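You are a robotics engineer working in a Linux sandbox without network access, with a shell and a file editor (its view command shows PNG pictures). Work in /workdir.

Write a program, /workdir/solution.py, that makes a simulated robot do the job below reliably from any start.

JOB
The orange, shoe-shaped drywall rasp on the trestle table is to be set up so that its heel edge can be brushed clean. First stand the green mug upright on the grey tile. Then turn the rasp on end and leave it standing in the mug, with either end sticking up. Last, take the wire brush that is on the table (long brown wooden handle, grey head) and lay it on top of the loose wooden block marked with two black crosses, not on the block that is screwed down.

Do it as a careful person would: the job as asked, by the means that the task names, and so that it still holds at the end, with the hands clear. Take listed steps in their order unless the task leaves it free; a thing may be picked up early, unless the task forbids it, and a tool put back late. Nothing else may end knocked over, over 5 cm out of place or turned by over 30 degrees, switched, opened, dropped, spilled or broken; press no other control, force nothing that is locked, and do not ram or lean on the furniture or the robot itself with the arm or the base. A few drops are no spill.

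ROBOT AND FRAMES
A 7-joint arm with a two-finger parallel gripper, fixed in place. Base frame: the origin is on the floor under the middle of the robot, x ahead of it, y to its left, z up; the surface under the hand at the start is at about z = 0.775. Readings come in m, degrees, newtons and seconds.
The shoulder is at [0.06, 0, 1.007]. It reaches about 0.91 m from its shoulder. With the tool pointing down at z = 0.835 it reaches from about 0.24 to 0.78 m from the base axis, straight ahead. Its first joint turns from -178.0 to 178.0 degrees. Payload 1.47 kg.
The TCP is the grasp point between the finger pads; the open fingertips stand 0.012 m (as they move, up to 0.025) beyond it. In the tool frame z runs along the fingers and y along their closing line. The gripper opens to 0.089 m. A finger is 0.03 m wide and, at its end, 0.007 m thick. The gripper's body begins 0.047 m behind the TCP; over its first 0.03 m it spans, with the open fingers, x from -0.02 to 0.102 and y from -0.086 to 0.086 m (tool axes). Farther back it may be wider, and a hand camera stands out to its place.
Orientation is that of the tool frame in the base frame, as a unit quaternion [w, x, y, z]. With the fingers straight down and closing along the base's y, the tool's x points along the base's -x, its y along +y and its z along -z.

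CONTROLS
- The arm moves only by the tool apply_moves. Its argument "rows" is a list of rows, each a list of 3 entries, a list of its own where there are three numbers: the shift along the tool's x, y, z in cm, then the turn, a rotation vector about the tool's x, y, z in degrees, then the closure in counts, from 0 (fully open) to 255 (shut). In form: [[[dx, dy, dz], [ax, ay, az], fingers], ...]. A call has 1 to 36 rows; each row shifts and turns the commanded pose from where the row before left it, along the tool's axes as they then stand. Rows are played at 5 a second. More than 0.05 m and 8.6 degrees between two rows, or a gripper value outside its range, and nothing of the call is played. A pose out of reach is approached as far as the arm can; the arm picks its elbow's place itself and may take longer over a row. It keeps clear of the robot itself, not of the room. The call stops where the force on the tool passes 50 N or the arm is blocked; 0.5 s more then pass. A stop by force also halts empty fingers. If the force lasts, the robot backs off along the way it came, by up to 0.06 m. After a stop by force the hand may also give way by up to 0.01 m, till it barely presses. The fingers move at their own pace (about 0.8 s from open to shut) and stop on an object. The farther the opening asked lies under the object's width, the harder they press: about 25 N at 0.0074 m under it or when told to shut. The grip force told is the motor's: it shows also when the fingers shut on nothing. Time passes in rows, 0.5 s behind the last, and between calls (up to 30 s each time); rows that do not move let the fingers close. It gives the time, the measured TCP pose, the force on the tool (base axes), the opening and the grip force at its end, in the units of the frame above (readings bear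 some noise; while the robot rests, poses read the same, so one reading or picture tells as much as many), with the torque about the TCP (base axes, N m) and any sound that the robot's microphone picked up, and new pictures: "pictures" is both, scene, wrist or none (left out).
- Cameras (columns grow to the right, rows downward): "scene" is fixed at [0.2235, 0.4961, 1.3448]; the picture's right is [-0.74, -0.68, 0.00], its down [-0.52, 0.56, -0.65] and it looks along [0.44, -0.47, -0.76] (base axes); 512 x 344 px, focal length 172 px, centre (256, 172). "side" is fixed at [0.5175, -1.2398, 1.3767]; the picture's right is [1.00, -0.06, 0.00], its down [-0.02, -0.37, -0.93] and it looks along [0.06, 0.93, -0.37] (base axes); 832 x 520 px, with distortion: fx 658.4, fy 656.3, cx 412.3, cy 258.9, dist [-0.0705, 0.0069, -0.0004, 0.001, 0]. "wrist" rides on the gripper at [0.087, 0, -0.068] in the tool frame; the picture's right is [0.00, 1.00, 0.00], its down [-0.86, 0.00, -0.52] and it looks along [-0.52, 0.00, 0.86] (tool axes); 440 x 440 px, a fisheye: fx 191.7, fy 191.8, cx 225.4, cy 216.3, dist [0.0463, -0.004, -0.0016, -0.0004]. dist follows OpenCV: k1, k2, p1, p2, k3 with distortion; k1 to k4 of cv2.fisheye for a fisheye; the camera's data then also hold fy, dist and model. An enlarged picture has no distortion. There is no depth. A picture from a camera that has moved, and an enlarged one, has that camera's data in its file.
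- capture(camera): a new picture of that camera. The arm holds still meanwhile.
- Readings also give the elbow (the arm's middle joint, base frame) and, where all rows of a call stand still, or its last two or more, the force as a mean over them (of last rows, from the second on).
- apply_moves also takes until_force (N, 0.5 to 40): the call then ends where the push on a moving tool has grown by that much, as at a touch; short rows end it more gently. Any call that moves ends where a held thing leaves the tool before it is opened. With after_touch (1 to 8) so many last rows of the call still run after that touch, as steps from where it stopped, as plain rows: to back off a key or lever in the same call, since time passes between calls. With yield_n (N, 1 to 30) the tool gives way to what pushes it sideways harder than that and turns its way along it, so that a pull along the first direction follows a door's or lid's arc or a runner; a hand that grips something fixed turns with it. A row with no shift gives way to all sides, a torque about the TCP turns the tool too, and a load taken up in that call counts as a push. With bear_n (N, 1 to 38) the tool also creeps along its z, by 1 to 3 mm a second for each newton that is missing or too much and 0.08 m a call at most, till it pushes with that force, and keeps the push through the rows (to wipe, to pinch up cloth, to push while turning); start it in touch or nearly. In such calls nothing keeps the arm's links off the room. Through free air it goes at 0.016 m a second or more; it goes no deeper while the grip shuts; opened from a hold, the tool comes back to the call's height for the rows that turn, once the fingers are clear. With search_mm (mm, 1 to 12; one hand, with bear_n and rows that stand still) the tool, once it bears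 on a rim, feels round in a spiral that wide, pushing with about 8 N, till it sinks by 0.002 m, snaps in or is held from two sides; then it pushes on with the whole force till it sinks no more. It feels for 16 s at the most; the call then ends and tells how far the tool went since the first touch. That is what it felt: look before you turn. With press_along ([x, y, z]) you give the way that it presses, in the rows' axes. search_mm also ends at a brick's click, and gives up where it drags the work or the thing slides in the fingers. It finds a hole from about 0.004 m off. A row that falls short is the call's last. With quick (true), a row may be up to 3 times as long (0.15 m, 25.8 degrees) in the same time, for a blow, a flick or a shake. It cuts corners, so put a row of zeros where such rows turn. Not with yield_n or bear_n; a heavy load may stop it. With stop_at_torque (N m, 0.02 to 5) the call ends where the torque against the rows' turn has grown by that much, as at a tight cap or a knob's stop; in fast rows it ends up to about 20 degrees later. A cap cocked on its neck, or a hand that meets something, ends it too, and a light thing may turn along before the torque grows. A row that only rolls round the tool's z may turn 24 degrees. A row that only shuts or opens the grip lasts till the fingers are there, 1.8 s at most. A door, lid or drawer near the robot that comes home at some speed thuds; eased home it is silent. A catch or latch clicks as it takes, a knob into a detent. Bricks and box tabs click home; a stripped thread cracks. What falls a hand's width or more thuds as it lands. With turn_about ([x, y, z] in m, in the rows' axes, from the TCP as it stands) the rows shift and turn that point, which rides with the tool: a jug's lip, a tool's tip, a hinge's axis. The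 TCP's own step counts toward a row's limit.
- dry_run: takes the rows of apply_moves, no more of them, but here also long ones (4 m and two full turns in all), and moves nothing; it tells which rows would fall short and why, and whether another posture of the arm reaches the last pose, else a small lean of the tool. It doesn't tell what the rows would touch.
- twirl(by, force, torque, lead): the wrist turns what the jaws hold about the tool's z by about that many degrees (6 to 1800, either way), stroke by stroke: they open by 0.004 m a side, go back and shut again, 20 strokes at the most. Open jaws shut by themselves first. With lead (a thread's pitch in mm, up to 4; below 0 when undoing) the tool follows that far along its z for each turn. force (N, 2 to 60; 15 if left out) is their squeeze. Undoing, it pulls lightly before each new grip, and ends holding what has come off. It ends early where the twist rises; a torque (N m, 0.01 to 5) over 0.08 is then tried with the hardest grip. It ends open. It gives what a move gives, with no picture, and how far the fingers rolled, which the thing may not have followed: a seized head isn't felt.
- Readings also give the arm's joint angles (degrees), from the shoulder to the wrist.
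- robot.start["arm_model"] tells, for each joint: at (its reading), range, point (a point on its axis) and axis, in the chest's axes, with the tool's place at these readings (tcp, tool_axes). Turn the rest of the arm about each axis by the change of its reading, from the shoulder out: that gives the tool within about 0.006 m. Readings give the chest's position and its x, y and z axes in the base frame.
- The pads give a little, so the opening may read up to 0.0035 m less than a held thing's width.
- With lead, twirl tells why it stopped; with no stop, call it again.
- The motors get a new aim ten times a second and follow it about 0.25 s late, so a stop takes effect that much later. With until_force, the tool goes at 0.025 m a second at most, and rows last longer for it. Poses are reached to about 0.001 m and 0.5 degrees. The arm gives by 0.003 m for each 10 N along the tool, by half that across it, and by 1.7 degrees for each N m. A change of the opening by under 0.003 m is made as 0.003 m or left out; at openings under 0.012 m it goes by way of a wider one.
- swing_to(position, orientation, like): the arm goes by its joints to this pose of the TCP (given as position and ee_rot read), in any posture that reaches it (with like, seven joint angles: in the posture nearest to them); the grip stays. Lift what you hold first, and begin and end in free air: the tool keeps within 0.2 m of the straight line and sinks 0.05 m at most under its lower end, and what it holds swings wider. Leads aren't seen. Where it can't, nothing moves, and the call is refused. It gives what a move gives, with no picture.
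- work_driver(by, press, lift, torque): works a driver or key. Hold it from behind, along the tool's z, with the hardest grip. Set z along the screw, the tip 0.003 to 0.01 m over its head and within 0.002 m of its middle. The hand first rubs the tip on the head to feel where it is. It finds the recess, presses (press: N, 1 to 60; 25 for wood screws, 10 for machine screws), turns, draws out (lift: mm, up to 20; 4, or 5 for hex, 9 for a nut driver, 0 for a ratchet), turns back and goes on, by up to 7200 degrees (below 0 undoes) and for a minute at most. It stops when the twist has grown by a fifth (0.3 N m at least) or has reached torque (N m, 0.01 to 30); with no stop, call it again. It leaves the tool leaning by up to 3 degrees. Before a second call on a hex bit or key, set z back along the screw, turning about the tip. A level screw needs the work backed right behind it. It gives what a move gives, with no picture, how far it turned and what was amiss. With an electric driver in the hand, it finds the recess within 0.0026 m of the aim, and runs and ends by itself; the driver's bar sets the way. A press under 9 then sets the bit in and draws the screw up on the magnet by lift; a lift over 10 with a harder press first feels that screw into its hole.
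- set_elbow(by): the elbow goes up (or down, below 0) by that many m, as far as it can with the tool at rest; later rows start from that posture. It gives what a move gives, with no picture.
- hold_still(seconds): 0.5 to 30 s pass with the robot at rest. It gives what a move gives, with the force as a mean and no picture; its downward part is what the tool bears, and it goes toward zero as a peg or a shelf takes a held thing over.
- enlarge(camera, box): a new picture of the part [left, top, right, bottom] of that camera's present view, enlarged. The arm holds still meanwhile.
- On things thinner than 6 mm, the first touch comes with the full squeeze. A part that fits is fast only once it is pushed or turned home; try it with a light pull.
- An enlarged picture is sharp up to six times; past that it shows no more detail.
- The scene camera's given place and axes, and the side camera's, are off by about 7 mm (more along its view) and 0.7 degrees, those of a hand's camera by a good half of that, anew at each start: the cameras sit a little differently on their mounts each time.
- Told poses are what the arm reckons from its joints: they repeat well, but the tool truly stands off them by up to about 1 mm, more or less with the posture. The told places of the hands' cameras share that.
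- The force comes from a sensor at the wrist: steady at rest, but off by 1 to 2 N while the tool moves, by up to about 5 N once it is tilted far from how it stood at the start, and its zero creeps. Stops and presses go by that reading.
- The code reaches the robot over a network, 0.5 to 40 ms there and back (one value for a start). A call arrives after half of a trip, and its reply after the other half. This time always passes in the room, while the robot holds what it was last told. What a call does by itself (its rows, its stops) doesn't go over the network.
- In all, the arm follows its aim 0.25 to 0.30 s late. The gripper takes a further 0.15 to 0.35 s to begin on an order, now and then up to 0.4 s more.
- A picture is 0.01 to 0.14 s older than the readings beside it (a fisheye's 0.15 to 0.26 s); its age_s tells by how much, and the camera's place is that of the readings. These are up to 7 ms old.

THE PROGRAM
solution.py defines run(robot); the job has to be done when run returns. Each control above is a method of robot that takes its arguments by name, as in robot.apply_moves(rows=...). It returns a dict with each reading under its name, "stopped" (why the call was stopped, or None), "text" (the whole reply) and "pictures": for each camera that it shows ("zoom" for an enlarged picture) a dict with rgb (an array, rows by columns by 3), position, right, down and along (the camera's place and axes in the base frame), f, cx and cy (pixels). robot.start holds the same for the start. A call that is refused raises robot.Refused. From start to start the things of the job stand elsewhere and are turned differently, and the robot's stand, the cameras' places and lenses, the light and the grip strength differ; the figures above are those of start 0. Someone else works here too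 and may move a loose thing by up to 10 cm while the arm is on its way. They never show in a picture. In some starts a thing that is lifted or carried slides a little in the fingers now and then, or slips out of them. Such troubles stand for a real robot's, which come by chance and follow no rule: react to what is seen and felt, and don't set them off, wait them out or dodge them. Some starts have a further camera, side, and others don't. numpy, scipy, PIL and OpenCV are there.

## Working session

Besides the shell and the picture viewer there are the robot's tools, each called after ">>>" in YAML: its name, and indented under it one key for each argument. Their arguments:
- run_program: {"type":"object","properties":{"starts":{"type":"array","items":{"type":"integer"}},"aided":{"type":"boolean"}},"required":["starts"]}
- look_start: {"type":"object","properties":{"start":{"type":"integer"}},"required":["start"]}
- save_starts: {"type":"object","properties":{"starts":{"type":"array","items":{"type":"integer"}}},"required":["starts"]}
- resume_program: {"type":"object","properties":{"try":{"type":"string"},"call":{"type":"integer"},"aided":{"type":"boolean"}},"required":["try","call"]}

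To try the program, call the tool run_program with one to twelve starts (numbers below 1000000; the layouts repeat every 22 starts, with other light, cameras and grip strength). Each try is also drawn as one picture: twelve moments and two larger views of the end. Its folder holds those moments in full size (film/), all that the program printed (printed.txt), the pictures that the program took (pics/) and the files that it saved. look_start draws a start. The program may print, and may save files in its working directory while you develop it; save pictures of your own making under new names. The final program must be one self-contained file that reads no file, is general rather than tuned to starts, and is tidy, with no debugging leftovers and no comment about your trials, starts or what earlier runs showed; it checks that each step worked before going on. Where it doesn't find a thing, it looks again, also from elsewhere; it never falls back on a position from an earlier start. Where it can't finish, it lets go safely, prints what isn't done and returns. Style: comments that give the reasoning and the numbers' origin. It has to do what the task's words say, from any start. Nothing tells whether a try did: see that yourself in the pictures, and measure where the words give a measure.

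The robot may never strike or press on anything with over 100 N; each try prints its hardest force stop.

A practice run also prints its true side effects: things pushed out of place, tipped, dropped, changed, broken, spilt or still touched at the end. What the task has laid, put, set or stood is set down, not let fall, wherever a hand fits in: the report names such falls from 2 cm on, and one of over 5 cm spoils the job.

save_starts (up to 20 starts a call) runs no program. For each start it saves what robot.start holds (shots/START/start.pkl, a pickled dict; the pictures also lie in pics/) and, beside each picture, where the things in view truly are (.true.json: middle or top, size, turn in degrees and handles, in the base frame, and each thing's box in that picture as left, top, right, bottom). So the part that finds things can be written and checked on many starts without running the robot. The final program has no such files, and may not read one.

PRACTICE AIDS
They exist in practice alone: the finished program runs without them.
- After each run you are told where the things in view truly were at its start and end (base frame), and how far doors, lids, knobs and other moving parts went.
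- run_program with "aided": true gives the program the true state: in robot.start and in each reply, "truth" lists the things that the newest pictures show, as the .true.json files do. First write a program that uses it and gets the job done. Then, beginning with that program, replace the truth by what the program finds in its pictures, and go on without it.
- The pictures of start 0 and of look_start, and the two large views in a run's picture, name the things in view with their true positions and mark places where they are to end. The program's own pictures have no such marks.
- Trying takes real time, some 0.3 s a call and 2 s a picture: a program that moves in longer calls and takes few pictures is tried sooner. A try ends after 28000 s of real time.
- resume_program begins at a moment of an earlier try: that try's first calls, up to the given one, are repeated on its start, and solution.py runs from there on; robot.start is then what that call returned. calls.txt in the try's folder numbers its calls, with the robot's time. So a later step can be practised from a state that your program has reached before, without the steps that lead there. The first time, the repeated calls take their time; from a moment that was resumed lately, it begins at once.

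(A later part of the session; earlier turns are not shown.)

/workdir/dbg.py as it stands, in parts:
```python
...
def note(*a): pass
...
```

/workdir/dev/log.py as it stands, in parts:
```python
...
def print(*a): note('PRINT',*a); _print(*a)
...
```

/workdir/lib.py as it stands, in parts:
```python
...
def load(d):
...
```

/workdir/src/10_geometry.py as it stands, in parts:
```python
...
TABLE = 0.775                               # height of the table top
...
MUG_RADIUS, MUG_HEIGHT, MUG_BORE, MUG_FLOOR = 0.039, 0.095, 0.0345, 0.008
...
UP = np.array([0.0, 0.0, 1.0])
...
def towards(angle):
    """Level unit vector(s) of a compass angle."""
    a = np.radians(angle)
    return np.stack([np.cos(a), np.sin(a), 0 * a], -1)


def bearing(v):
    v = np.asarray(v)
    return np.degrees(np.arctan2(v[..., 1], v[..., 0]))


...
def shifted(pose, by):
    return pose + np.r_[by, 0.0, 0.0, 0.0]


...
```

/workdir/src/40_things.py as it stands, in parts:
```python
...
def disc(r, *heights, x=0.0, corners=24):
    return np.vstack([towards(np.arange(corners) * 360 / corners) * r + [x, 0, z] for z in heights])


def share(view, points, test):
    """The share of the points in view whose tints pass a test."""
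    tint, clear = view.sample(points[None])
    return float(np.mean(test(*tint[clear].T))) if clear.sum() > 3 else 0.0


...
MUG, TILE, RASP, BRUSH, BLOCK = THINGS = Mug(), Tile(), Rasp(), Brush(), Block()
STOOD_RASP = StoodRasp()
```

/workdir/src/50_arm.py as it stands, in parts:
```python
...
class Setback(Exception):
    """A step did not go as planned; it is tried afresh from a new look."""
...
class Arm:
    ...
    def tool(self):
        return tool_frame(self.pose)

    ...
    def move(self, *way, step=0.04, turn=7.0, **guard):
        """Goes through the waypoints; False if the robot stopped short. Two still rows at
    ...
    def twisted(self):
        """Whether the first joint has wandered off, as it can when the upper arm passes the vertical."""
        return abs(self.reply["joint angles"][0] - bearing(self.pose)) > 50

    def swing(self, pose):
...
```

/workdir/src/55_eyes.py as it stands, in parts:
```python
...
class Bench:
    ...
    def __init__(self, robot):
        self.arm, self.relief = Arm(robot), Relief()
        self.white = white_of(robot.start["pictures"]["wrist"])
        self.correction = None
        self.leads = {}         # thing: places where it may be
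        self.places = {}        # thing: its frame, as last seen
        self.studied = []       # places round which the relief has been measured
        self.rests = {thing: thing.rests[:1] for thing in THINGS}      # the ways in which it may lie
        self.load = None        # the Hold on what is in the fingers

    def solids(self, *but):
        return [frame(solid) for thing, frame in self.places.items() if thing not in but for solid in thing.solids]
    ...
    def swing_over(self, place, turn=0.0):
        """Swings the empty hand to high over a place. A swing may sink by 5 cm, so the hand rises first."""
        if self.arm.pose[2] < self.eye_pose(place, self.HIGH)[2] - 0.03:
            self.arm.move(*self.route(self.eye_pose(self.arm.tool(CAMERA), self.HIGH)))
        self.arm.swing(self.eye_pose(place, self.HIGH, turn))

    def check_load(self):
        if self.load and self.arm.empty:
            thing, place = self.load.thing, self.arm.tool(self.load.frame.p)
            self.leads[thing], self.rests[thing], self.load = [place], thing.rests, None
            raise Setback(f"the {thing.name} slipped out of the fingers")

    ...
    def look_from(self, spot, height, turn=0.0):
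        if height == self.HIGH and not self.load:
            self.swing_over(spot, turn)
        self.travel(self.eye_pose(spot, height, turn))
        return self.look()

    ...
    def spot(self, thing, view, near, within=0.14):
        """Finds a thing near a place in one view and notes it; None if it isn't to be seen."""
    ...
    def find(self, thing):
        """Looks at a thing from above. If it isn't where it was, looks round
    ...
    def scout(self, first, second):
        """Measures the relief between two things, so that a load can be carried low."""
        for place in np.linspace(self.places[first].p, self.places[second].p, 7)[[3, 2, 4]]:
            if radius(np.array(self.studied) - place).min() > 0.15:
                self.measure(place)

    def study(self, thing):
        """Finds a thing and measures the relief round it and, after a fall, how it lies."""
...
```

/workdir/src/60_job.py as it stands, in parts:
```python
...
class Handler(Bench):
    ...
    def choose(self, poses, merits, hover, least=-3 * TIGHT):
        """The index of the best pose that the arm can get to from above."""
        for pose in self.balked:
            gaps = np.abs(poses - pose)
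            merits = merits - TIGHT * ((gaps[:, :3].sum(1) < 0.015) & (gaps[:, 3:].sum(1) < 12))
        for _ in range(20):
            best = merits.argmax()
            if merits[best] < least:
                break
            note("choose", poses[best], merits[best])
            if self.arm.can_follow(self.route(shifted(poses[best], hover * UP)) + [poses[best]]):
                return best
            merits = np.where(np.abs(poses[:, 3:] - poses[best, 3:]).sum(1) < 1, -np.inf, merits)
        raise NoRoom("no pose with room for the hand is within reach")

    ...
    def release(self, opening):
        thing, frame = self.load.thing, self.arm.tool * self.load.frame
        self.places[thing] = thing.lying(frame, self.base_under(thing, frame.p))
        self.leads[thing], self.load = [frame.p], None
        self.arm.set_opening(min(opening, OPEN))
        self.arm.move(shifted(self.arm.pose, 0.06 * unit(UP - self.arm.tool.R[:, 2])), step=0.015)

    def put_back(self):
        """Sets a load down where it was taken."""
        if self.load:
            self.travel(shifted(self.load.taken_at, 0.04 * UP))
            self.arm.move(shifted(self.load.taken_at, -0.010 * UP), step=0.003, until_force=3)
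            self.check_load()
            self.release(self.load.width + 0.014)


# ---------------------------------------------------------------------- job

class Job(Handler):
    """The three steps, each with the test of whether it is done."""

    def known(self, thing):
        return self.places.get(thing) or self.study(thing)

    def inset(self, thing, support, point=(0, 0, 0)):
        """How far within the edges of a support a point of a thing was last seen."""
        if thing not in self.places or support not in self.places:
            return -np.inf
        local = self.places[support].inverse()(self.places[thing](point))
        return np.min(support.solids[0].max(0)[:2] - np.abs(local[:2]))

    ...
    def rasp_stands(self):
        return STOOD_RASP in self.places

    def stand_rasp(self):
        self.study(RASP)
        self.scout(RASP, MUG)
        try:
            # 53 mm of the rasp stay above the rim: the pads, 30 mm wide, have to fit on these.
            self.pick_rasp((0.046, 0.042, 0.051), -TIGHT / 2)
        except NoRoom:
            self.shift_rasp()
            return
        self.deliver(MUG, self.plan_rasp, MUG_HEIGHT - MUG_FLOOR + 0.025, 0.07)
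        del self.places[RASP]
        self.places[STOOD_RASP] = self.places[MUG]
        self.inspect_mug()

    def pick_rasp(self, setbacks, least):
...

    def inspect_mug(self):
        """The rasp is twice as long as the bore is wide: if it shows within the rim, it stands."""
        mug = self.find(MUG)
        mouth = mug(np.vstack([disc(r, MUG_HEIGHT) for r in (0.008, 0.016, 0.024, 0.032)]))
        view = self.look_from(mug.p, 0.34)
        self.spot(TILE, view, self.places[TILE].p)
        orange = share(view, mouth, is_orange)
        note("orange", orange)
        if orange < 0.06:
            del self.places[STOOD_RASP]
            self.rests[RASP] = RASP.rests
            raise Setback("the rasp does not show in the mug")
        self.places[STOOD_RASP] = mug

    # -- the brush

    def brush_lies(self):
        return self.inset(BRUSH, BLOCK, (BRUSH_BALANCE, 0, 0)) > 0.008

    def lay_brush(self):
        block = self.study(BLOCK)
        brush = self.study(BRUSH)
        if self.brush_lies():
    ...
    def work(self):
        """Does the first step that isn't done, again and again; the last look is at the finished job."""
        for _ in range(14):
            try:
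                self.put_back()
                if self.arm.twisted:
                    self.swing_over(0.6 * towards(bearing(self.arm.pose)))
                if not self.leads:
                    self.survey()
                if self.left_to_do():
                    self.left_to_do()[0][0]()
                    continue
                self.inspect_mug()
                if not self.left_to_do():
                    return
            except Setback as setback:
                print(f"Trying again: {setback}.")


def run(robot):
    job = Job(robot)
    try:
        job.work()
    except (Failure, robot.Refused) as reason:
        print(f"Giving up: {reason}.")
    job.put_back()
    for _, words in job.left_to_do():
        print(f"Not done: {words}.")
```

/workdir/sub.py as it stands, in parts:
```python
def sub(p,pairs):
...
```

```bash
cd /workdir && cat src/40_things.py; cat build.py dev/log.py dev/drop.py sub.py summ.py
```

```text
# ------------------------------------------------------------------- things
# A thing's frame has its origin under its middle, x along it and z up.

def box(xs, width, zs):
    return lattice(xs, (-width / 2, width / 2), zs)


def disc(r, *heights, x=0.0, corners=24):
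    return np.vstack([towards(np.arange(corners) * 360 / corners) * r + [x, 0, z] for z in heights])


def share(view, points, test):
    """The share of the points in view whose tints pass a test."""
    tint, clear = view.sample(points[None])
    return float(np.mean(test(*tint[clear].T))) if clear.sum() > 3 else 0.0


class Thing:
    """What is known of a thing's shape and looks.

    name; parts, for fitting outlines; solids, the room that it takes up; size, half its length;
    period, the turn after which it looks the same when upright;
    visible, the share of its outline that can be counted on to show as an edge;
    found, the least rating that counts: in plain view it rates 0.8 to 1, look-alikes up to 0.6;
    tumbles, roll and pitch of the other ways in which it can lie after a fall;
    underside, the part that hides the others when it lies upside down."""
    visible, found, tumbles, underside = 1.0, 0.7, (), None

    def __init__(self):
        self.cloud = spread_points(self.solids, 0.008)
        turns = Rotation.from_euler("xy", [(0, 0), *self.tumbles], degrees=True).as_matrix()
        self.rests = [Frame(-(self.cloud @ turn[2]).min() * UP, turn) for turn in turns]

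    def rest_of(self, frame):
        return max(self.rests, key=lambda rest: rest.R[2] @ frame.R[2])

    def lying(self, frame, height):
        """The nearest frame in which it lies on a level surface at that height."""
        return Frame.level(*frame.p[:2], height, frame.yaw) * self.rest_of(frame)

    def period_of(self, frame):
        return self.period if frame.R[2, 2] > 0.9 else 360

    def turn(self, before, after):
        """By how much it has turned between two frames, as far as that matters."""
        return wrap(after.yaw - before.yaw, self.period_of(after)) if self.period > 1 else 0

    def apart(self, a, b):
        """How far its ends move between two frames."""
        return radius(a.p - b.p) + abs(np.radians(self.turn(a, b))) * self.size

    def belly_up(self, frame, eye):
        return self.underside is not None and unit(frame.inverse()(eye))[2] < -0.5

    def parts_seen(self, frame, eye):
        return [self.underside] if self.belly_up(frame, eye) else self.parts

    def likeness(self, frame, view):
        """0 to 1: whether what lies within the outline looks like this thing."""
        raise NotImplementedError

    def guesses(self, view, place, within, rest):
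        """The three likeliest frames near a place, by sliding the outline as seen
        from above over the picture laid flat."""
        grid, templates = Grid.around(place, within + self.size + 0.01, 0.003), []
        for corners, contrast in self.parts_seen(rest, UP):
            corners = rest(corners)
            height = (corners[:, 2].max() * 2 + corners[:, 2].mean()) / 3
            tint, clear = view.sample(grid.points(TABLE + height))
            shade = cv2.GaussianBlur(tint @ np.float32(contrast), (0, 0), 0.7)
            slope = np.dstack(np.gradient(shade)) * cv2.erode(clear.astype(np.uint8), np.ones((5, 5)))[..., None]
            edges = [cv2.dilate(np.tanh(np.maximum(slope @ np.float32(-3 * way[:2]), 0)), np.ones((2, 2)))
                     for way in towards(np.arange(0, 360, 22.5))]
            points, normals = outline(corners, 5 * UP, min(0.012, np.ptp(corners[:, 0]) / 4))
            templates.append(([np.pad(edge, 60) for edge in edges], points, normals))
        best, turns = np.zeros(grid.shape, np.float32), np.zeros(grid.shape)
        for yaw in np.arange(0, self.period_of(rest), np.degrees(2 * grid.cell / self.size)):
            score, turn = np.zeros_like(best), Frame.level(0, 0, 0, yaw)
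            for edges, points, normals in templates:
                ways = np.rint((bearing(normals) + yaw) / 22.5).astype(int) % 16
                cells = np.rint(turn(points)[:, :2] / grid.cell).astype(int) + 60
                score += sum(edges[way][i:i + grid.shape[0], j:j + grid.shape[1]]
                             for way, (i, j) in zip(ways, cells)) / len(points)
            turns[score > best] = yaw
            best = np.maximum(best, score)
        peaks = np.argwhere((best == cv2.dilate(best, np.ones((15, 15)))) & (radius(grid.points(0) - place) < within))
        peaks = peaks[np.argsort(-best[tuple(peaks.T)])[:3]]
        return [Frame.level(*grid.place(peak, TABLE), turns[tuple(peak)]) * rest for peak in peaks]

    def settle(self, frame, view, leeway=0.012):
        """Fits a guess to a view. Returns the frame, and how well its outline is borne out (0 to 1)."""
        freedom = np.diag([leeway, leeway, 0, 0, 0, leeway / self.size])[[0, 1, 5] if self.period > 1 else [0, 1]]
        frame, support = fit_outline(self.parts_seen(frame, view.camera.p), frame, [view], freedom, 4)
        return frame, min(support / self.visible, 1.0)

    def rate(self, frame, view):
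        """A guess fitted to a view, and its rating (0 to 1)."""
        frame, support = self.settle(frame, view)
        return frame, support * self.likeness(frame, view)

    def prop_up(self, frame, views):
        """Fits height and slope too, which takes several views: a fallen thing may lie
        on something. Returns the frame and its rating."""
        eye = np.mean([view.camera.p for view in views], axis=0)
        parts, sight = self.parts_seen(frame, eye), unit(eye - frame.p)
        slide = np.diag([0.004, 0.004, 0, 0, 0, 0.004 / self.size])[[0, 1, 5]]
        lift = 0.02 * np.array([[*sight, 0, 0, 0], [0, 0, 0, *np.cross(sight, frame.R[:, 0]) / self.size]])
        flat, support = fit_outline(parts, frame, views, slide)
        frame, share_on_edge = flat, support
        for freedom in (lift, slide, lift, slide):
            frame, share_on_edge = fit_outline(parts, frame, views, freedom)
        rises = (frame(self.cloud) - flat(self.cloud))[:, 2]
        # Heights come out true to about 3 mm. Nothing sinks into the table.
        if rises.max() < 0.005 or rises.min() < -0.005:
            frame, share_on_edge = flat, support
        note("prop", self, frame, support, share_on_edge, rises.min(), rises.max(), np.mean([self.likeness(frame, view) for view in views]))
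        return frame, share_on_edge * np.mean([self.likeness(frame, view) for view in views])


class Mug(Thing):
    """Green outside and white inside; from above the rim is a bright ring. x points to the handle."""
    name, period, size = "mug", 1, MUG_RADIUS
    visible = 0.55      # the far rim shows no green, nor its outer edge against a bright table
    solids = [disc(MUG_RADIUS, 0, MUG_HEIGHT), box((MUG_RADIUS, 0.077), 0.012, (0.020, 0.082))]
    parts = [(disc(MUG_RADIUS, 0.002, 0.093), np.array([0, -3, -1.5])),
             (disc(MUG_BORE, 0.094), np.array([-4, 0, 0])),
             (disc(0.0378, 0.094), np.array([3, 0, 2]))]

    def handle_votes(self, frame, view):
        """For each turn of the mug, in steps of 5 degrees: the green points less
        half the others along the handle's bow, where it shows beside the body."""
        bow = np.array([[0.055 + 0.016 * np.cos(a), 0, 0.051 + 0.025 * np.sin(a)] for a in np.linspace(-2, 2, 15)])
        points = np.array([frame(Frame.level(0, 0, 0, yaw)(bow)) for yaw in range(0, 360, 5)])
        tint, clear = view.sample(points)
        body = view.covered(frame(disc(MUG_RADIUS + 0.003, 0, MUG_HEIGHT)))
        clear &= view.pick(body, view.project(points)) == 0
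        return np.mean(clear * np.where(is_green(*np.moveaxis(tint, -1, 0)), 1, -0.5), axis=1)

    def likeness(self, frame, view):
        ring = disc(1, 0)
        facing = np.sum(ring @ frame.R.T * unit(view.camera.p - frame(ring * MUG_RADIUS)), axis=1) > 0.15
        wall = frame(np.vstack([ring[facing] * MUG_RADIUS + z * UP for z in (0.03, 0.05, 0.07)]))
        green = max(share(view, wall, is_green) if facing.sum() > 2 else 0, self.handle_votes(frame, view).max())
        return min(2 * green, 1)

    def settle(self, frame, view, leeway=0.012):
        frame, support = super().settle(frame, view, leeway)
        votes = ndimage.uniform_filter1d(self.handle_votes(frame, view), 3, mode="wrap")
        if votes.max() > 0.2:
            frame = frame * Frame.level(0, 0, 0, 5.0 * votes.argmax())
        return frame, support


class Tile(Thing):
    name, period, size = "tile", 90, TILE_SIDE / 2
    found = 0.85        # a patch of grey floor can rate 0.8
    solids = [box((-size, size), TILE_SIDE, (0, TILE_HEIGHT))]
    parts = [(solids[0], np.array([-2, -6, 6]))]

    def likeness(self, frame, view):
        top = frame(lattice(*[np.linspace(-0.065, 0.065, 12)] * 2, [TILE_HEIGHT]))
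        return share(view, top, lambda light, red, blue: (abs(red) < 0.07) & (abs(blue + 0.03) < 0.08)
                     & (abs(light - np.median(light)) < 0.3))


class Rasp(Thing):
    """An orange hump on a thin black sole."""
    name, period, size = "rasp", 180, RASP_LENGTH / 2
    hump = np.vstack([box((-x, x), width - narrower, zs)
                      for x, width, top in ((0.065, 0.033, 0.0265), (0.0575, 0.0385, 0.032),
                                            (0.032, 0.0405, 0.038), (0.005, 0.040, 0.0445))
                      for narrower, zs in ((0, (0.0035, top - 0.008)), (0.013, (top,)))])
    solids = [np.vstack([hump * [1, 1.03, 1.03], box((-size, size), RASP_WIDTH, (0, 0.004))])]
    parts = [(hump, np.array([0, 3, 0]))]
    tumbles = (93, 0), (180, 14)
    underside = box((-size, size), RASP_WIDTH, (0, 0.003)), np.array([-2, -3, 0])

    def likeness(self, frame, view):
        if self.belly_up(frame, view.camera.p):
            return share(view, frame(lattice(np.linspace(-0.06, 0.06, 15), (-0.014, 0, 0.014), [0])), is_grey)
        inside = frame(lattice(np.linspace(-0.055, 0.055, 15), (-0.012, 0, 0.012), [0.022]))
        return share(view, inside, is_orange)


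class Brush(Thing):
    """A flat brown handle with the grey head on top of its +x end."""
    name, period, size = "brush", 360, BRUSH_LENGTH / 2
    solids = [box((-size, size), BRUSH_WIDTH, (0, HANDLE_HEIGHT)), box((0.022, 0.122), 0.016, (0, BRUSH_HEIGHT))]
    parts = [(solids[0], np.array([-3, 6, 0])), (solids[1], np.array([-1, -8, 8]))]
    tumbles = (97, 0), (-97, 0), (180, -5)
    underside = parts[0]

    def likeness(self, frame, view):
        tail = lattice(np.linspace(-0.12, 0, 20), (-0.003, 0.003), [0.007])
        head = lattice(np.linspace(0.035, 0.11, 20), (-0.003, 0.003), [0.020])
        if self.belly_up(frame, view.camera.p):
            return share(view, frame(tail), is_brown) * share(view, frame(tail * [-1, 1, 1]), is_brown)
        return share(view, frame(tail), is_brown) * share(view, frame(head), is_grey)


class Block(Thing):
    """Told from the screwed-down block by its two crosses and its otherwise plain top."""
    name, period, size = "marked block", 180, BLOCK_LENGTH / 2
    solids = [box((-size, size), BLOCK_WIDTH, (0, BLOCK_HEIGHT))]
    parts = [(solids[0], np.array([0, 4, -8]))] + [
        (disc(0.0045, BLOCK_HEIGHT, x=x, corners=8), np.array([-4, 0, 0])) for x in (-CROSS_SPACING / 2, CROSS_SPACING / 2)]

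    def likeness(self, frame, view):
        xs, ys = np.arange(-0.070, 0.0705, 0.001), np.arange(-0.034, 0.0345, 0.001)
        top = lattice(xs, ys, [BLOCK_HEIGHT]).reshape(len(xs), len(ys), 3)
        tint, clear = view.sample(frame(top))
        if clear.mean() < 0.6:
            return 0.0
        light = tint[..., 0] - cv2.medianBlur(np.uint8(tint[..., 0] * 40), 25) / np.float32(40)
        # The crosses are 13 mm wide, in lines of 2 mm.
        offs = np.sort([np.abs(np.abs(top[..., 0]) - CROSS_SPACING / 2), np.abs(top[..., 1])], axis=0)
        crosses = cv2.GaussianBlur(np.float32((offs[0] < 0.0011) & (offs[1] < 0.0066)), (0, 0), 1.6)
        dark = cv2.GaussianBlur(np.float32(-light * clear), (0, 0), 0.8)
        return max(float(cv2.matchTemplate(dark, crosses[5:-5, 5:-5], cv2.TM_CCOEFF_NORMED).max()), 0.0)


class StoodRasp(Thing):
    """The room that the rasp may take up as it leans in the mug, in the mug's frame."""
    name = "rasp"
    solids = [disc(0.05, MUG_HEIGHT, MUG_FLOOR + RASP_LENGTH)]


MUG, TILE, RASP, BRUSH, BLOCK = THINGS = Mug(), Tile(), Rasp(), Brush(), Block()
STOOD_RASP = StoodRasp()
import glob,sys
s=''.join(open(f).read() for f in sorted(glob.glob('src/*.py')) if not (len(sys.argv)>1 and sys.argv[1].startswith('dev/e') and 'job' in f))
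for extra in sys.argv[1:]: s+='\n\n'+open(extra).read()
open('solution.py','w').write(s); compile(s,'solution.py','exec'); print(len(s.splitlines()),'lines')
# ---- development logging (not part of the final program)
import pickle, time, traceback
LOG=[]; VIEWS=[]; TRUTH={}; CTX={}
NAMES={'mug':'mug','tile':'floor tile','rasp':'drywall rasp','brush':'wire brush','marked block':'marked block'}
def fmt(x):
    if isinstance(x,Thing): return x.name
    if isinstance(x,Hold): return x.thing.name+fmt(x.frame)
    if isinstance(x,Frame): return f"F({np.round(x.p*1000,1).tolist()} rv{np.round(Rotation.from_matrix(x.R).as_rotvec(degrees=True),1).tolist()})"
    if isinstance(x,np.ndarray): return str(np.round(x,4).tolist())
    if isinstance(x,dict): return str({k:v for k,v in x.items() if k in('stopped','wrist_force','torque','width','finger_force','joint angles','would fall short','sound','t')})
    if isinstance(x,(float,np.floating)): return f"{x:.4f}"
    return str(x)
def note(*a):
    s=' '.join(fmt(x) for x in a)
    if a[0]=='dry' and not a[1].get('would fall short'): s='dry ok '+a[1]['text'][:80]
    elif a[0]=='dry': s='dry '+a[1]['text'][:300]
    if a[0]=='spot' and a[2] is not None and NAMES[a[1].name] in TRUTH:
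        t=TRUTH[NAMES[a[1].name]]; c=np.array(t['centre'])-(0.017*towards(t['yaw']) if a[1] is MUG else 0)
        s+=f" ERR {np.round((a[2].p-c)[:2]*1000,1).tolist()} {wrap(a[2].yaw-t['yaw'],max(a[1].period,360*(a[1] is MUG))):.1f} tilt {t['tilt']}"
    if a[0]=='hold' and NAMES[a[1].thing.name] in TRUTH:
        t=TRUTH[NAMES[a[1].thing.name]]; F=CTX['job'].arm.tool*a[1].frame
        s+=f" believed {fmt(F)} TRUE {t['centre']} yaw {t['yaw']} tilt {t['tilt']}"
    LOG.append(f"[c{CTX.get('n',0)} v{len(VIEWS)-1}] "+s)
class Spy:
    def __init__(s,r): s.r=r; s.start=r.start; s.Refused=r.Refused
    def __getattr__(s,k):
        def f(**kw):
            o=getattr(s.r,k)(**kw); CTX['n']=CTX.get('n',0)+1
            if k=='capture':
                TRUTH.clear(); TRUTH.update({t['name']:t for t in o.get('truth') or []}); j=CTX['job']
                VIEWS.append(dict(tag='',pic=o['pictures']['wrist'],truth=o.get('truth'),pose=j.arm.pose.copy(),width=j.arm.opening,load=j.load and (j.load.thing.name,j.load.frame.p,j.load.frame.R),call=CTX['n']))
            elif k=='apply_moves' and (o['stopped'] or 'sound' in o['text'].lower() or 'hear' in o['text'].lower()): note('STOP',o['text'][:400].replace('\n',' | '))
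            j=CTX['job']
            if j.load and o.get('truth') and 'ee_rot' in o:
                t=[t for t in o['truth'] if t['name']==NAMES[j.load.thing.name]]
                w,x,y,z=o['ee_rot']; T=Frame(o['position'],Rotation.from_quat([x,y,z,w]).as_matrix()); F=T*j.load.frame; th=j.load.thing
                if t:
                    t=t[0]; c=F([0.017*(th is MUG),0,t['size'][2]/2])
                    note('inhand',k,f"t={o['t']:.1f} d(tool)={np.round((np.array(t['centre'])-c)@T.R*1000).tolist()} tilt {t['tilt']} vs {np.degrees(np.arccos(F.R[2,2])):.0f} foot {t['foot_top_z'][0]:.3f} w {o['width']} F {o['wrist_force']} T {o['torque']}")
            return o
        return f
_run=run; _init=Bench.__init__; _print=print
def _i(self,r): CTX['job']=self; _init(self,r)
Bench.__init__=_i
def print(*a): note('PRINT',*a); _print(*a)
def run(robot):
    try: _run(Spy(robot))
    except Exception: s=traceback.format_exc(); LOG.append(s); _print(s[-600:])
    finally:
        j=CTX['job']; C=j.correction
        open('notes.txt','w').write('\n'.join(LOG)+'\n')
        pickle.dump(VIEWS,open('log.pkl','wb')); np.savez_compressed('relief.npz',h=j.relief.heights,k=j.relief.known,Cp=C.p if C else np.zeros(3),CR=C.R if C else np.eye(3))
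# ---- practice only: drop things on purpose to try the recovery
DROP={'rasp','brush'}
_pick=Handler.pick
def _p(self,thing,grasp,width,opening):
    _pick(self,thing,grasp,width,opening)
    if thing.name in DROP:
        DROP.discard(thing.name)
        g=np.random.default_rng(int(abs(self.arm.pose[0])*1e7)%100000)
        to=self.places[{RASP:MUG,BRUSH:BLOCK,MUG:TILE}[thing]].p
        p=self.arm.pose.copy(); p[:2]+=unit((to-p[:3])[:2])*g.uniform(0.02,0.09); p[2]+=g.uniform(0.03,0.06)
        p[5]+=g.choice([-1,1])*g.uniform(20,60)*(0.4 if thing is MUG else 1); p[4]-=g.uniform(0,25)
        self.arm.move(shifted(self.arm.pose,(p[2]-self.arm.pose[2])*UP),p)
        note('PRINT dropping',thing,self.arm.pose)
        c=self.arm.closure; self.arm.set_opening(OPEN); self.arm.robot.hold_still(seconds=1.0); self.arm.set_opening(OPEN*(1-c/255))
        self.check_load()
Handler.pick=_p
def sub(p,pairs):
    s=open(p).read()
    for a,b in pairs:
        if isinstance(a,tuple):
            i=s.index(a[0]); j=s.index(a[1],i) if a[1] else len(s); s=s[:i]+b+s[j:]
        else:
            assert s.count(a)==1,(p,a,s.count(a)); s=s.replace(a,b)
    open(p,'w').write(s)
import sys,glob,re
for d in sorted(glob.glob(f'runs/{sys.argv[1]}_start*'),key=lambda s:int(s.split('start')[1])):
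    L=open(d+'/notes.txt').read().splitlines(); n=open(d+'/calls.txt').read().splitlines()[-1]
    print('==',d,n)
    for l in L:
        if re.search(sys.argv[2] if len(sys.argv)>2 else r'PRINT|SHORT|Error|File ',l): print('   ',l[:260])
```

```bash
cd /workdir && grep -n -E "SHORT|PRINT|grip|touch" runs/014_start25/notes.txt | cut -c1-420; grep -n -E "SHORT|PRINT|grip|touch" runs/013_start14/notes.txt | cut -c1-420
```

```text
11:[c88 v34] PRINT Trying again: the mug is no longer where it was.
20:[c105 v41] grip 0.0780 {'stopped': None, 't': 160.6, 'wrist_force': [0.2, -1.0, 0.1], 'torque': [0.05, -0.03, -0.01], 'width': 0.0792, 'finger_force': 27.8, 'joint angles': [-2.1, -1.7, -53.4, 145.3, 1.6, 20.4, -8.2]}
27:[c108 v41] PRINT Trying again: the mug slipped out of the fingers.
36:[c125 v48] grip 0.0780 {'stopped': None, 't': 189.5, 'wrist_force': [0.5, -0.4, 0.5], 'torque': [-0.04, 0.04, 0.01], 'width': 0.0784, 'finger_force': 27.6, 'joint angles': [10.6, 0.7, -46.6, 143.0, 4.3, 21.9, -7.6]}
47:[c131 v49] touch True [0.0002, -0.0001, 0.0003, 0.2289, -0.1902, -0.0317] {'stopped': "stopped in row 8: the force on the tool changed by as much as was asked; the commanded pose now lies on the row's line, as far along as the tool got", 't': 200.5, 'wrist_force': [-0.1, -0.8, -1.9], 'torque': [0.1, -0.07, 0.03], 'width': 0.0784, 'finger_force': 27.9, 'joint angles': [23.8, 27.8, -22.4, 105.0, 15.0, 35.3, -4.4]}
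54:[c144 v53] grip 0.0419 {'stopped': None, 't': 220.7, 'wrist_force': [0.2, 0.1, 0.9], 'torque': [0.1, 0.06, 0.02], 'width': 0.0388, 'finger_force': 27.4, 'joint angles': [27.8, 71.8, -44.6, 58.8, 15.1, 32.7, 49.0]}
57:[c145 v53] PRINT Trying again: the rasp slipped out of the fingers.
67:[c162 v60] grip 0.0419 {'stopped': None, 't': 248.9, 'wrist_force': [0.3, 0.0, 1.0], 'torque': [0.0, 0.04, 0.03], 'width': 0.0384, 'finger_force': 27.7, 'joint angles': [24.5, 69.5, -39.2, 56.3, 13.5, 37.8, 46.7]}
71:[c164 v60] PRINT dropping rasp [0.8426, 0.0018, 0.8957, -39.8413, 30.8742, -4.2198]
75:[c167 v60] PRINT Trying again: the rasp slipped out of the fingers.
85:[c184 v67] grip 0.0419 {'stopped': None, 't': 283.8, 'wrist_force': [0.0, -0.2, 1.0], 'torque': [0.08, 0.08, -0.01], 'width': 0.0388, 'finger_force': 27.1, 'joint angles': [26.7, 68.2, -40.0, 60.1, 12.8, 36.3, 48.4]}
97:[c190 v68] touch True [0.0001, 0.001, -0.0026, 0.0585, -0.4253, -0.0644] {'stopped': "stopped in row 9: the force on the tool changed by as much as was asked; the commanded pose now lies on the row's line, as far along as the tool got", 't': 299.9, 'wrist_force': [-2.1, -0.4, -0.8], 'torque': [0.15, -0.15, -0.24], 'width': 0.0388, 'finger_force': 27.9, 'joint angles': [-1.8, 36.9, -19.0, 88.3, 66.7, 82.0, 55.1]}
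110:[c231 v86] grip 0.0220 {'stopped': None, 't': 377.1, 'wrist_force': [0.7, -0.2, 0.6], 'torque': [0.17, 0.11, -0.08], 'width': 0.022, 'finger_force': 28.1, 'joint angles': [-77.4, 17.5, 6.6, 168.4, 9.6, -52.0, -1.3]}
113:[c233 v86] PRINT dropping brush [0.2109, -0.4278, 0.8908, -79.306, 29.7307, -40.294]
117:[c236 v86] PRINT Trying again: the brush slipped out of the fingers.
118:[c237 v86] SHORT [-0.1062, 0.0516, -0.0349, -10.8002, 4.0685, -13.9151] {'stopped': None, 't': 390.4, 'wrist_force': [0.3, -0.6, 0.4], 'torque': [0.11, 0.04, -0.02], 'width': 0.0088, 'finger_force': 0.1, 'joint angles': [-60.1, 65.8, 61.2, 28.6, 105.1, -83.2, -159.2]}  -83.2, -159.2]|elbow: [0.2379, -0.218, 1.104]|out of reach, approached as far as the arm can: row 11 (row 11: the arm is stretched; short by 0.004
119:[c238 v86] SHORT [-0.0057, -0.0165, -0.1073, -8.1553, 8.0309, -13.4169] {'stopped': None, 't': 391.4, 'wrist_force': [0.3, -0.7, 0.4], 'torque': [0.13, 0.04, -0.02], 'width': 0.0088, 'finger_force': 0.0, 'joint angles': [-60.7, 65.4, 61.4, 29.4, 105.6, -83.2, -159.0]} , -83.2, -159.0]|elbow: [0.236, -0.2189, 1.1059]|out of reach, approached as far as the arm can: row 2 (row 2: the arm is stretched; short by 0.016
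130:[c258 v94] grip 0.0220 {'stopped': None, 't': 435.8, 'wrist_force': [0.8, -0.5, 1.0], 'torque': [0.12, 0.07, -0.08], 'width': 0.022, 'finger_force': 28.2, 'joint angles': [-70.0, 18.5, -1.1, 164.6, 8.1, -49.1, 1.6]}
140:[c263 v94] SHORT [-0.0742, 0.0392, -0.0015, -7.8209, -0.0442, -0.1076] {'stopped': None, 't': 443.4, 'wrist_force': [-0.2, -0.7, -0.4], 'torque': [0.13, 0.04, 0.06], 'width': 0.022, 'finger_force': 27.5, 'joint angles': [-67.5, 76.5, 75.6, 28.8, 103.8, -49.3, -173.0]} , -49.3, -173.0]|elbow: [0.2172, -0.2472, 1.063]|out of reach, approached as far as the arm can: row 23 (row 23: the arm is stretched; short by 0.0
141:[c263 v94] PRINT Trying again: the arm stopped on its way: out of reach.
152:[c278 v98] grip 0.0220 {'stopped': None, 't': 480.6, 'wrist_force': [0.3, -0.5, 0.6], 'torque': [0.13, 0.06, -0.02], 'width': 0.022, 'finger_force': 28.3, 'joint angles': [23.5, 44.2, -80.1, 153.2, 148.6, 26.4, -102.0]}
164:[c284 v99] touch True [0.0, -0.0001, 0.0005, 0.0096, 0.275, -0.0734] {'stopped': "stopped in row 7: the force on the tool changed by as much as was asked; the commanded pose now lies on the row's line, as far along as the tool got", 't': 494.2, 'wrist_force': [-0.1, -0.5, 1.1], 'torque': [0.07, -0.03, 0.05], 'width': 0.022, 'finger_force': 28.1, 'joint angles': [-22.2, 77.8, -57.1, 56.1, 79.7, 27.3, -26.2]}
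13:[c88 v34] grip 0.0780 {'stopped': None, 't': 132.1, 'wrist_force': [-0.8, -1.3, 1.3], 'torque': [0.11, 0.03, 0.07], 'width': 0.0784, 'finger_force': 27.7, 'joint angles': [-13.7, -11.6, -33.4, 154.6, -11.9, 20.4, 2.8]}
24:[c94 v35] touch True [0.0004, 0.0002, 0.0009, -0.2219, -0.0139, 0.3366] {'stopped': "stopped in row 7: the force on the tool changed by as much as was asked; the commanded pose now lies on the row's line, as far along as the tool got", 't': 143.1, 'wrist_force': [-0.4, -0.3, -2.2], 'torque': [0.02, -0.03, 0.02], 'width': 0.0784, 'finger_force': 27.8, 'joint angles': [6.7, 22.9, -13.7, 111.1, 13.6, 32.2, -16.2]}
31:[c107 v39] grip 0.0419 {'stopped': None, 't': 163.2, 'wrist_force': [0.4, -0.5, -0.2], 'torque': [0.1, -0.04, 0.04], 'width': 0.0384, 'finger_force': 27.0, 'joint angles': [24.4, 66.9, -35.2, 62.0, 0.2, 29.9, 55.4]}
42:[c113 v40] touch True [-0.0001, 0.0003, -0.0027, 0.0986, -0.2219, 0.0432] {'stopped': "stopped in row 8: the force on the tool changed by as much as was asked; the commanded pose now lies on the row's line, as far along as the tool got", 't': 179.3, 'wrist_force': [0.4, -0.5, 0.1], 'torque': [0.09, -0.03, 0.05], 'width': 0.0384, 'finger_force': 28.1, 'joint angles': [-9.4, 30.7, -18.1, 94.8, 61.7, 76.7, 56.9]}
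55:[c154 v58] grip 0.0220 {'stopped': None, 't': 262.9, 'wrist_force': [0.4, 0.9, 0.6], 'torque': [-0.06, -0.01, 0.05], 'width': 0.022, 'finger_force': 28.2, 'joint angles': [-157.2, -27.7, 105.0, 148.0, -31.9, 37.2, 126.7]}
69:[c161 v58] SHORT [-0.0737, 0.0441, -0.01, -21.825, -0.0095, -0.2344] {'stopped': None, 't': 272.1, 'wrist_force': [-0.2, -0.3, -2.2], 'torque': [-0.07, -0.12, 0.06], 'width': 0.022, 'finger_force': 28.3, 'joint angles': [-175.2, -87.0, 90.0, 97.1, 124.0, 59.7, -56.8]} w: [0.3561, -0.028, 1.0219]|out of reach, approached as far as the arm can: row 25 (row 25: joint 1 at its end (1 is at the shoulder); short by 0.01
70:[c161 v58] PRINT Trying again: the arm stopped on its way: out of reach.
75:[c166 v58] SHORT swing refused [0.1502, -0.3184, 1.068, -64.7389, 14.0, 0.0]
82:[c177 v62] grip 0.0220 {'stopped': None, 't': 317.3, 'wrist_force': [0.1, 0.7, 0.6], 'torque': [-0.05, -0.01, 0.02], 'width': 0.022, 'finger_force': 27.9, 'joint angles': [-144.7, -60.4, 99.6, 147.4, 35.9, 39.2, 74.6]}
94:[c183 v63] touch True [0.0005, -0.0001, -0.0001, -0.0024, -0.0173, 0.0065] {'stopped': "stopped in row 8: the force on the tool changed by as much as was asked; the commanded pose now lies on the row's line, as far along as the tool got", 't': 333.0, 'wrist_force': [-0.2, 0.0, -0.1], 'torque': [-0.03, -0.02, 0.01], 'width': 0.022, 'finger_force': 27.8, 'joint angles': [-69.2, 70.9, 45.5, 54.4, -71.4, 35.4, 39.5]}
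```

```bash
cd /workdir && grep -h -E "\] (grip|touch)" runs/01[034]_start*/notes.txt | python3 -c "
import sys,re,numpy as np
A=[]
for l in sys.stdin:
    m=re.search(r\"'joint angles': \[(.*?)\]\",l); A.append([float(x) for x in m.group(1).split(',')])
A=np.array(A); print(len(A)); print(np.percentile(A,[0,2,10,50,90,98,100],axis=0).round())
print(A[(A[:,5]<0)|(abs(A[:,4])>90)].round())
"; python3 -c "
import pickle
s=pickle.load(open('/workdir/shots/0/start.pkl','rb')); print([j['range'] for j in s['arm_model']['joints']] if 'joints' in s['arm_model'] else s['arm_model'])"
```

```text
238
[[-157.  -84. -161.   38. -160.  -56. -147.]
 [-112.  -75. -129.   46. -130.  -47. -138.]
 [ -65.  -28.  -76.   56.  -62.   15.  -49.]
 [  12.   31.  -15.  100.   -1.   32.   18.]
 [  64.   67.   24.  155.   57.   78.   79.]
 [ 111.   75.   61.  167.   76.   92.  140.]
 [ 155.   80.  120.  174.  149.   98.  160.]]
[[ -68.   12.   -9.  137. -144.   17.  157.]
 [   7.  -64. -110.  145. -123.   14.   40.]
 [ -67.   18.   -4.  166.    7.  -50.    2.]
 [  12.  -53. -104.  144. -140.   35.   95.]
 [ -25.  -11.  -14.  167. -123.   31.  149.]
 [  65.  -40.  -82.  171. -154.   29.  113.]
 [ -11.   -5.   -4.  158. -118.   18.  139.]
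 [-152.  -36.   92.  162.  -32.  -13.   85.]
 [   3.   35.   44.  127.   33.  -15.  -59.]
 [ -79.   20.   34.  172.    9.  -56.  -13.]
 [ -72.   22.   38.  156.   35.  -47.  -21.]
 [  46.   46.  -77.  147.  144.   23.  -96.]
 [ -12.   29.  -41.  151.  -27.  -46.   27.]
 [  23.    5.  -56.  149.  104.   25. -131.]
 [ -80.    5.    1.  149.  118.   28. -146.]
 [ -77.   18.    7.  168.   10.  -52.   -1.]
 [ -70.   18.   -1.  165.    8.  -49.    2.]
 [  24.   44.  -80.  153.  149.   26. -102.]
 [-133.   40.   60.  151.   31.  -48.  -47.]
 [  47.  -32. -121.  155.   16.  -40.  -40.]
 [ -17.  -10.  -25.  164. -126.   30.  149.]
 [ -13.   -9.  -46.  160. -160.   22.  160.]
 [  53.   19.   -6.  128. -113.   20.  136.]
 [  64.  -33.  -76.  170. -157.   26.  124.]
 [  91.  -24.  -99.  174.    2.  -31.  -39.]]
{'at': [-35.75, -22.49, 7.81, 111.44, 2.86, 90.69, 151.44], 'range': [[-175.0, 175.0], [-116.0, 118.0], [-175.0, 175.0], [-3.0, 181.0], [-175.0, 175.0], [-95.0, 178.0], [-175.0, 175.0]], 'point': [[0.06, 0.0, 0.0], [0.06, 0.0, 0.0], [-0.031, 0.0655, 0.2707], [0.0122, 0.0432, 0.2906], [0.3141, -0.116, 0.3732], [0.3141, -0.116, 0.3732], [0.3811, -0.1526, 0.2764]], 'axis': [[0.0, 0.0, 1.0], [0.5843, 0.8116, 0.0], [-0.3105, 0.2235, 0.9239], [0.477, 0.8774, -0.052], [0.8788, -0.4769, 0.0151], [0.477, 0.8789, -0.0021], [0.0017, -0.0033, -1.0]], 'slides': [False, False, False, False, False, False, False], 'tcp': [0.3813, -0.1531, 0.1266], 'tool_axes': [[-1.0, -0.0012, -0.0017], [-0.0012, 1.0, -0.0033], [0.0017, -0.0033, -1.0]]}
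```

```bash
cd /workdir && cp -r src src_014 && python3 - <<'EOF'
from sub import sub
sub('src/50_arm.py',[
('''        """Whether the first joint has wandered off, as it can when the upper arm passes the vertical."""
        return abs(self.reply["joint angles"][0] - bearing(self.pose)) > 50
''','''        """Whether the first joint has wandered off or the wrist has flipped, as they can
        when the arm is folded close to its column. Either costs reach farther out."""
        first, *_, fifth, sixth, _ = self.reply["joint angles"]
        return abs(first - bearing(self.pose)) > 50 or abs(fifth) > 90 or sixth < 0
''')])
sub('src/55_eyes.py',[
('''        self.load = None        # the Hold on what is in the fingers
''','''        self.load = None        # the Hold on what is in the fingers
        self.dropped = set()    # things that have fallen and not been set down since
'''),
('''    def check_load(self):
        if self.load and self.arm.empty:
            thing, place = self.load.thing, self.arm.tool(self.load.frame.p)
            self.leads[thing], self.rests[thing], self.load = [place], thing.rests, None
''','''    def straighten(self):
        if self.arm.twisted and not self.load:
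            self.swing_over(0.6 * towards(bearing(self.arm.pose)))

    def check_load(self):
        if self.load and self.arm.empty:
            thing, place = self.load.thing, self.arm.tool(self.load.frame.p)
            self.leads[thing], self.rests[thing], self.load = [place], thing.rests, None
            self.dropped.add(thing)
''')])
sub('src/60_job.py',[
('''        """The index of the best pose that the arm can get to from above."""
''','''        """The index of the best pose that the arm can get to from above."""
        self.straighten()
'''),
('''        self.leads[thing], self.load = [frame.p], None
''','''        self.leads[thing], self.load = [frame.p], None
        self.dropped.discard(thing)
'''),
('''            self.release(self.load.width + 0.014)

''','''            self.release(self.load.width + 0.014)

    def let_go(self):
        """Puts a load back or, if the arm can't get there, lowers it where it is."""
        try:
            self.put_back()
        except Setback:
            if self.load:
                self.arm.move(shifted(self.arm.pose, (TABLE - self.arm.pose[2]) * UP), step=0.005, until_force=3)
                self.release(self.load.width + 0.014)

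'''),
('''        """How far within the edges of a support a point of a thing was last seen."""
        if thing not in self.places or support not in self.places:
''','''        """How far within the edges of a support a point of a thing was last seen.
        What has fallen there doesn't count: it may lie askew, and is set down afresh."""
        if thing in self.dropped or thing not in self.places or support not in self.places:
'''),
('''        self.study(RASP)
        self.scout(RASP, MUG)
''','''        if RASP in self.dropped and self.inspect_mug():
            return
        self.study(RASP)
        self.scout(RASP, MUG)
'''),
('''        del self.places[RASP]
        self.places[STOOD_RASP] = self.places[MUG]
        self.inspect_mug()
''','''        del self.places[RASP]
        if not self.inspect_mug():
            raise Setback("the rasp does not show in the mug")
'''),
(('''    def inspect_mug(self):''','''    # -- the brush'''),'''    def inspect_mug(self):
        """Whether the rasp is in the mug. It is twice as long as the bore is wide, so there it
        can only stand; it then fills a fifth of the mouth or more, an empty mug shows no orange."""
        self.places[STOOD_RASP] = self.known(MUG)       # the hand keeps clear of it meanwhile
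        try:
            mug = self.find(MUG)
            view = self.look_from(mug.p, 0.34)
        finally:
            del self.places[STOOD_RASP]
        self.spot(TILE, view, mug.p)
        mouth = mug(np.vstack([disc(r, MUG_HEIGHT) for r in (0.008, 0.016, 0.024, 0.032)]))
        note("orange", share(view, mouth, is_orange))
        if share(view, mouth, is_orange) > 0.06:
            self.places[STOOD_RASP] = mug
        else:
            self.rests[RASP] = RASP.rests
        return self.rasp_stands()

'''),
('''                if self.arm.twisted:
                    self.swing_over(0.6 * towards(bearing(self.arm.pose)))
''','''                self.straighten()
'''),
('''    except (Failure, robot.Refused) as reason:
        print(f"Giving up: {reason}.")
    job.put_back()
''','''    except (Failure, robot.Refused) as reason:
        print(f"Giving up: {reason}.")
    finally:
        job.let_go()
''')])
EOF
grep -h orange runs/01[034]_start*/notes.txt | awk '{print $NF}' | sort -n | awk 'NR<6||NR%10==0' | tr '\n' ' '
```

```text
0.0938 0.1146 0.1458 0.1458 0.1458 0.1771 0.1979 0.3125 0.3229 0.3542 
```

```bash
cd /workdir && python3 - <<'EOF'
from sub import sub
sub('src/60_job.py',[
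(('''    def inspect_mug(self):''','''    # -- the brush'''),'''    def inspect_mug(self):
        """Whether the rasp is in the mug. It is twice as long as the bore is wide, so there
        it can only stand; its orange then fills a tenth of the mouth or more."""
        self.places[STOOD_RASP] = self.known(MUG)       # the hand keeps clear of it meanwhile
        self.places[STOOD_RASP] = mug = self.find(MUG)
        view = self.look_from(mug.p, 0.34)
        self.spot(TILE, view, mug.p)
        mouth = mug(np.vstack([disc(r, MUG_HEIGHT) for r in (0.008, 0.016, 0.024, 0.032)]))
        note("orange", share(view, mouth, is_orange))
        if share(view, mouth, is_orange) < 0.04:
            del self.places[STOOD_RASP]
            self.rests[RASP] = RASP.rests
        return self.rasp_stands()

''')])
EOF
cat > src/00_head.py <<'EOF'
"""Stands the green mug on the tile, stands the rasp on end in the mug, and lays
the wire brush on the block with the two crosses.

All seeing is done with the hand camera. A first survey of the table calibrates
that camera and tells where each thing may be. A thing is then located from close
by, by fitting its known outline to the picture, and what stands round it is
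measured by stereo, so that grasps and ways can be chosen that keep clear of it.
Things are looked for again just before they are gripped or something is set on
them, as they may have been moved; every descent ends at a light touch; and the
result of each step is looked at before the next one begins.
"""

EOF
cat > build.py <<'EOF'
import glob,sys,re
s=''.join(open(f).read() for f in sorted(glob.glob('src/*.py')))
if len(sys.argv)==1:
    s=''.join(l for l in s.splitlines(True) if not re.match(r'\s*(if .*: )?note\(',l))
    assert 'note(' not in s
for extra in sys.argv[1:]: s+='\n\n'+open(extra).read()
open('solution.py','w').write(s); compile(s,'solution.py','exec'); print(len(s.splitlines()),'lines')
EOF
python3 build.py && python3 -m pyflakes solution.py 2>&1 | head; awk 'length>120' solution.py
```

```text
1517 lines
python3.13: No module named pyflakes
        (disc(0.0045, BLOCK_HEIGHT, x=x, corners=8), np.array([-4, 0, 0])) for x in (-CROSS_SPACING / 2, CROSS_SPACING / 2)]
        """Goes to a pose. If the posture runs into a limit on the way, an empty hand takes the plain one and goes on."""
        merits = ease(poses, room, 0.07, self.load.points()) + room(berths).min(1).clip(max=0.01) - 0.03 * radius(shifts)
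        poses = poses_for([Frame.level(*mug.p + MUG_FLOOR * UP, yaw) * on_end for yaw in range(0, 360, 10)], self.load.frame)
```

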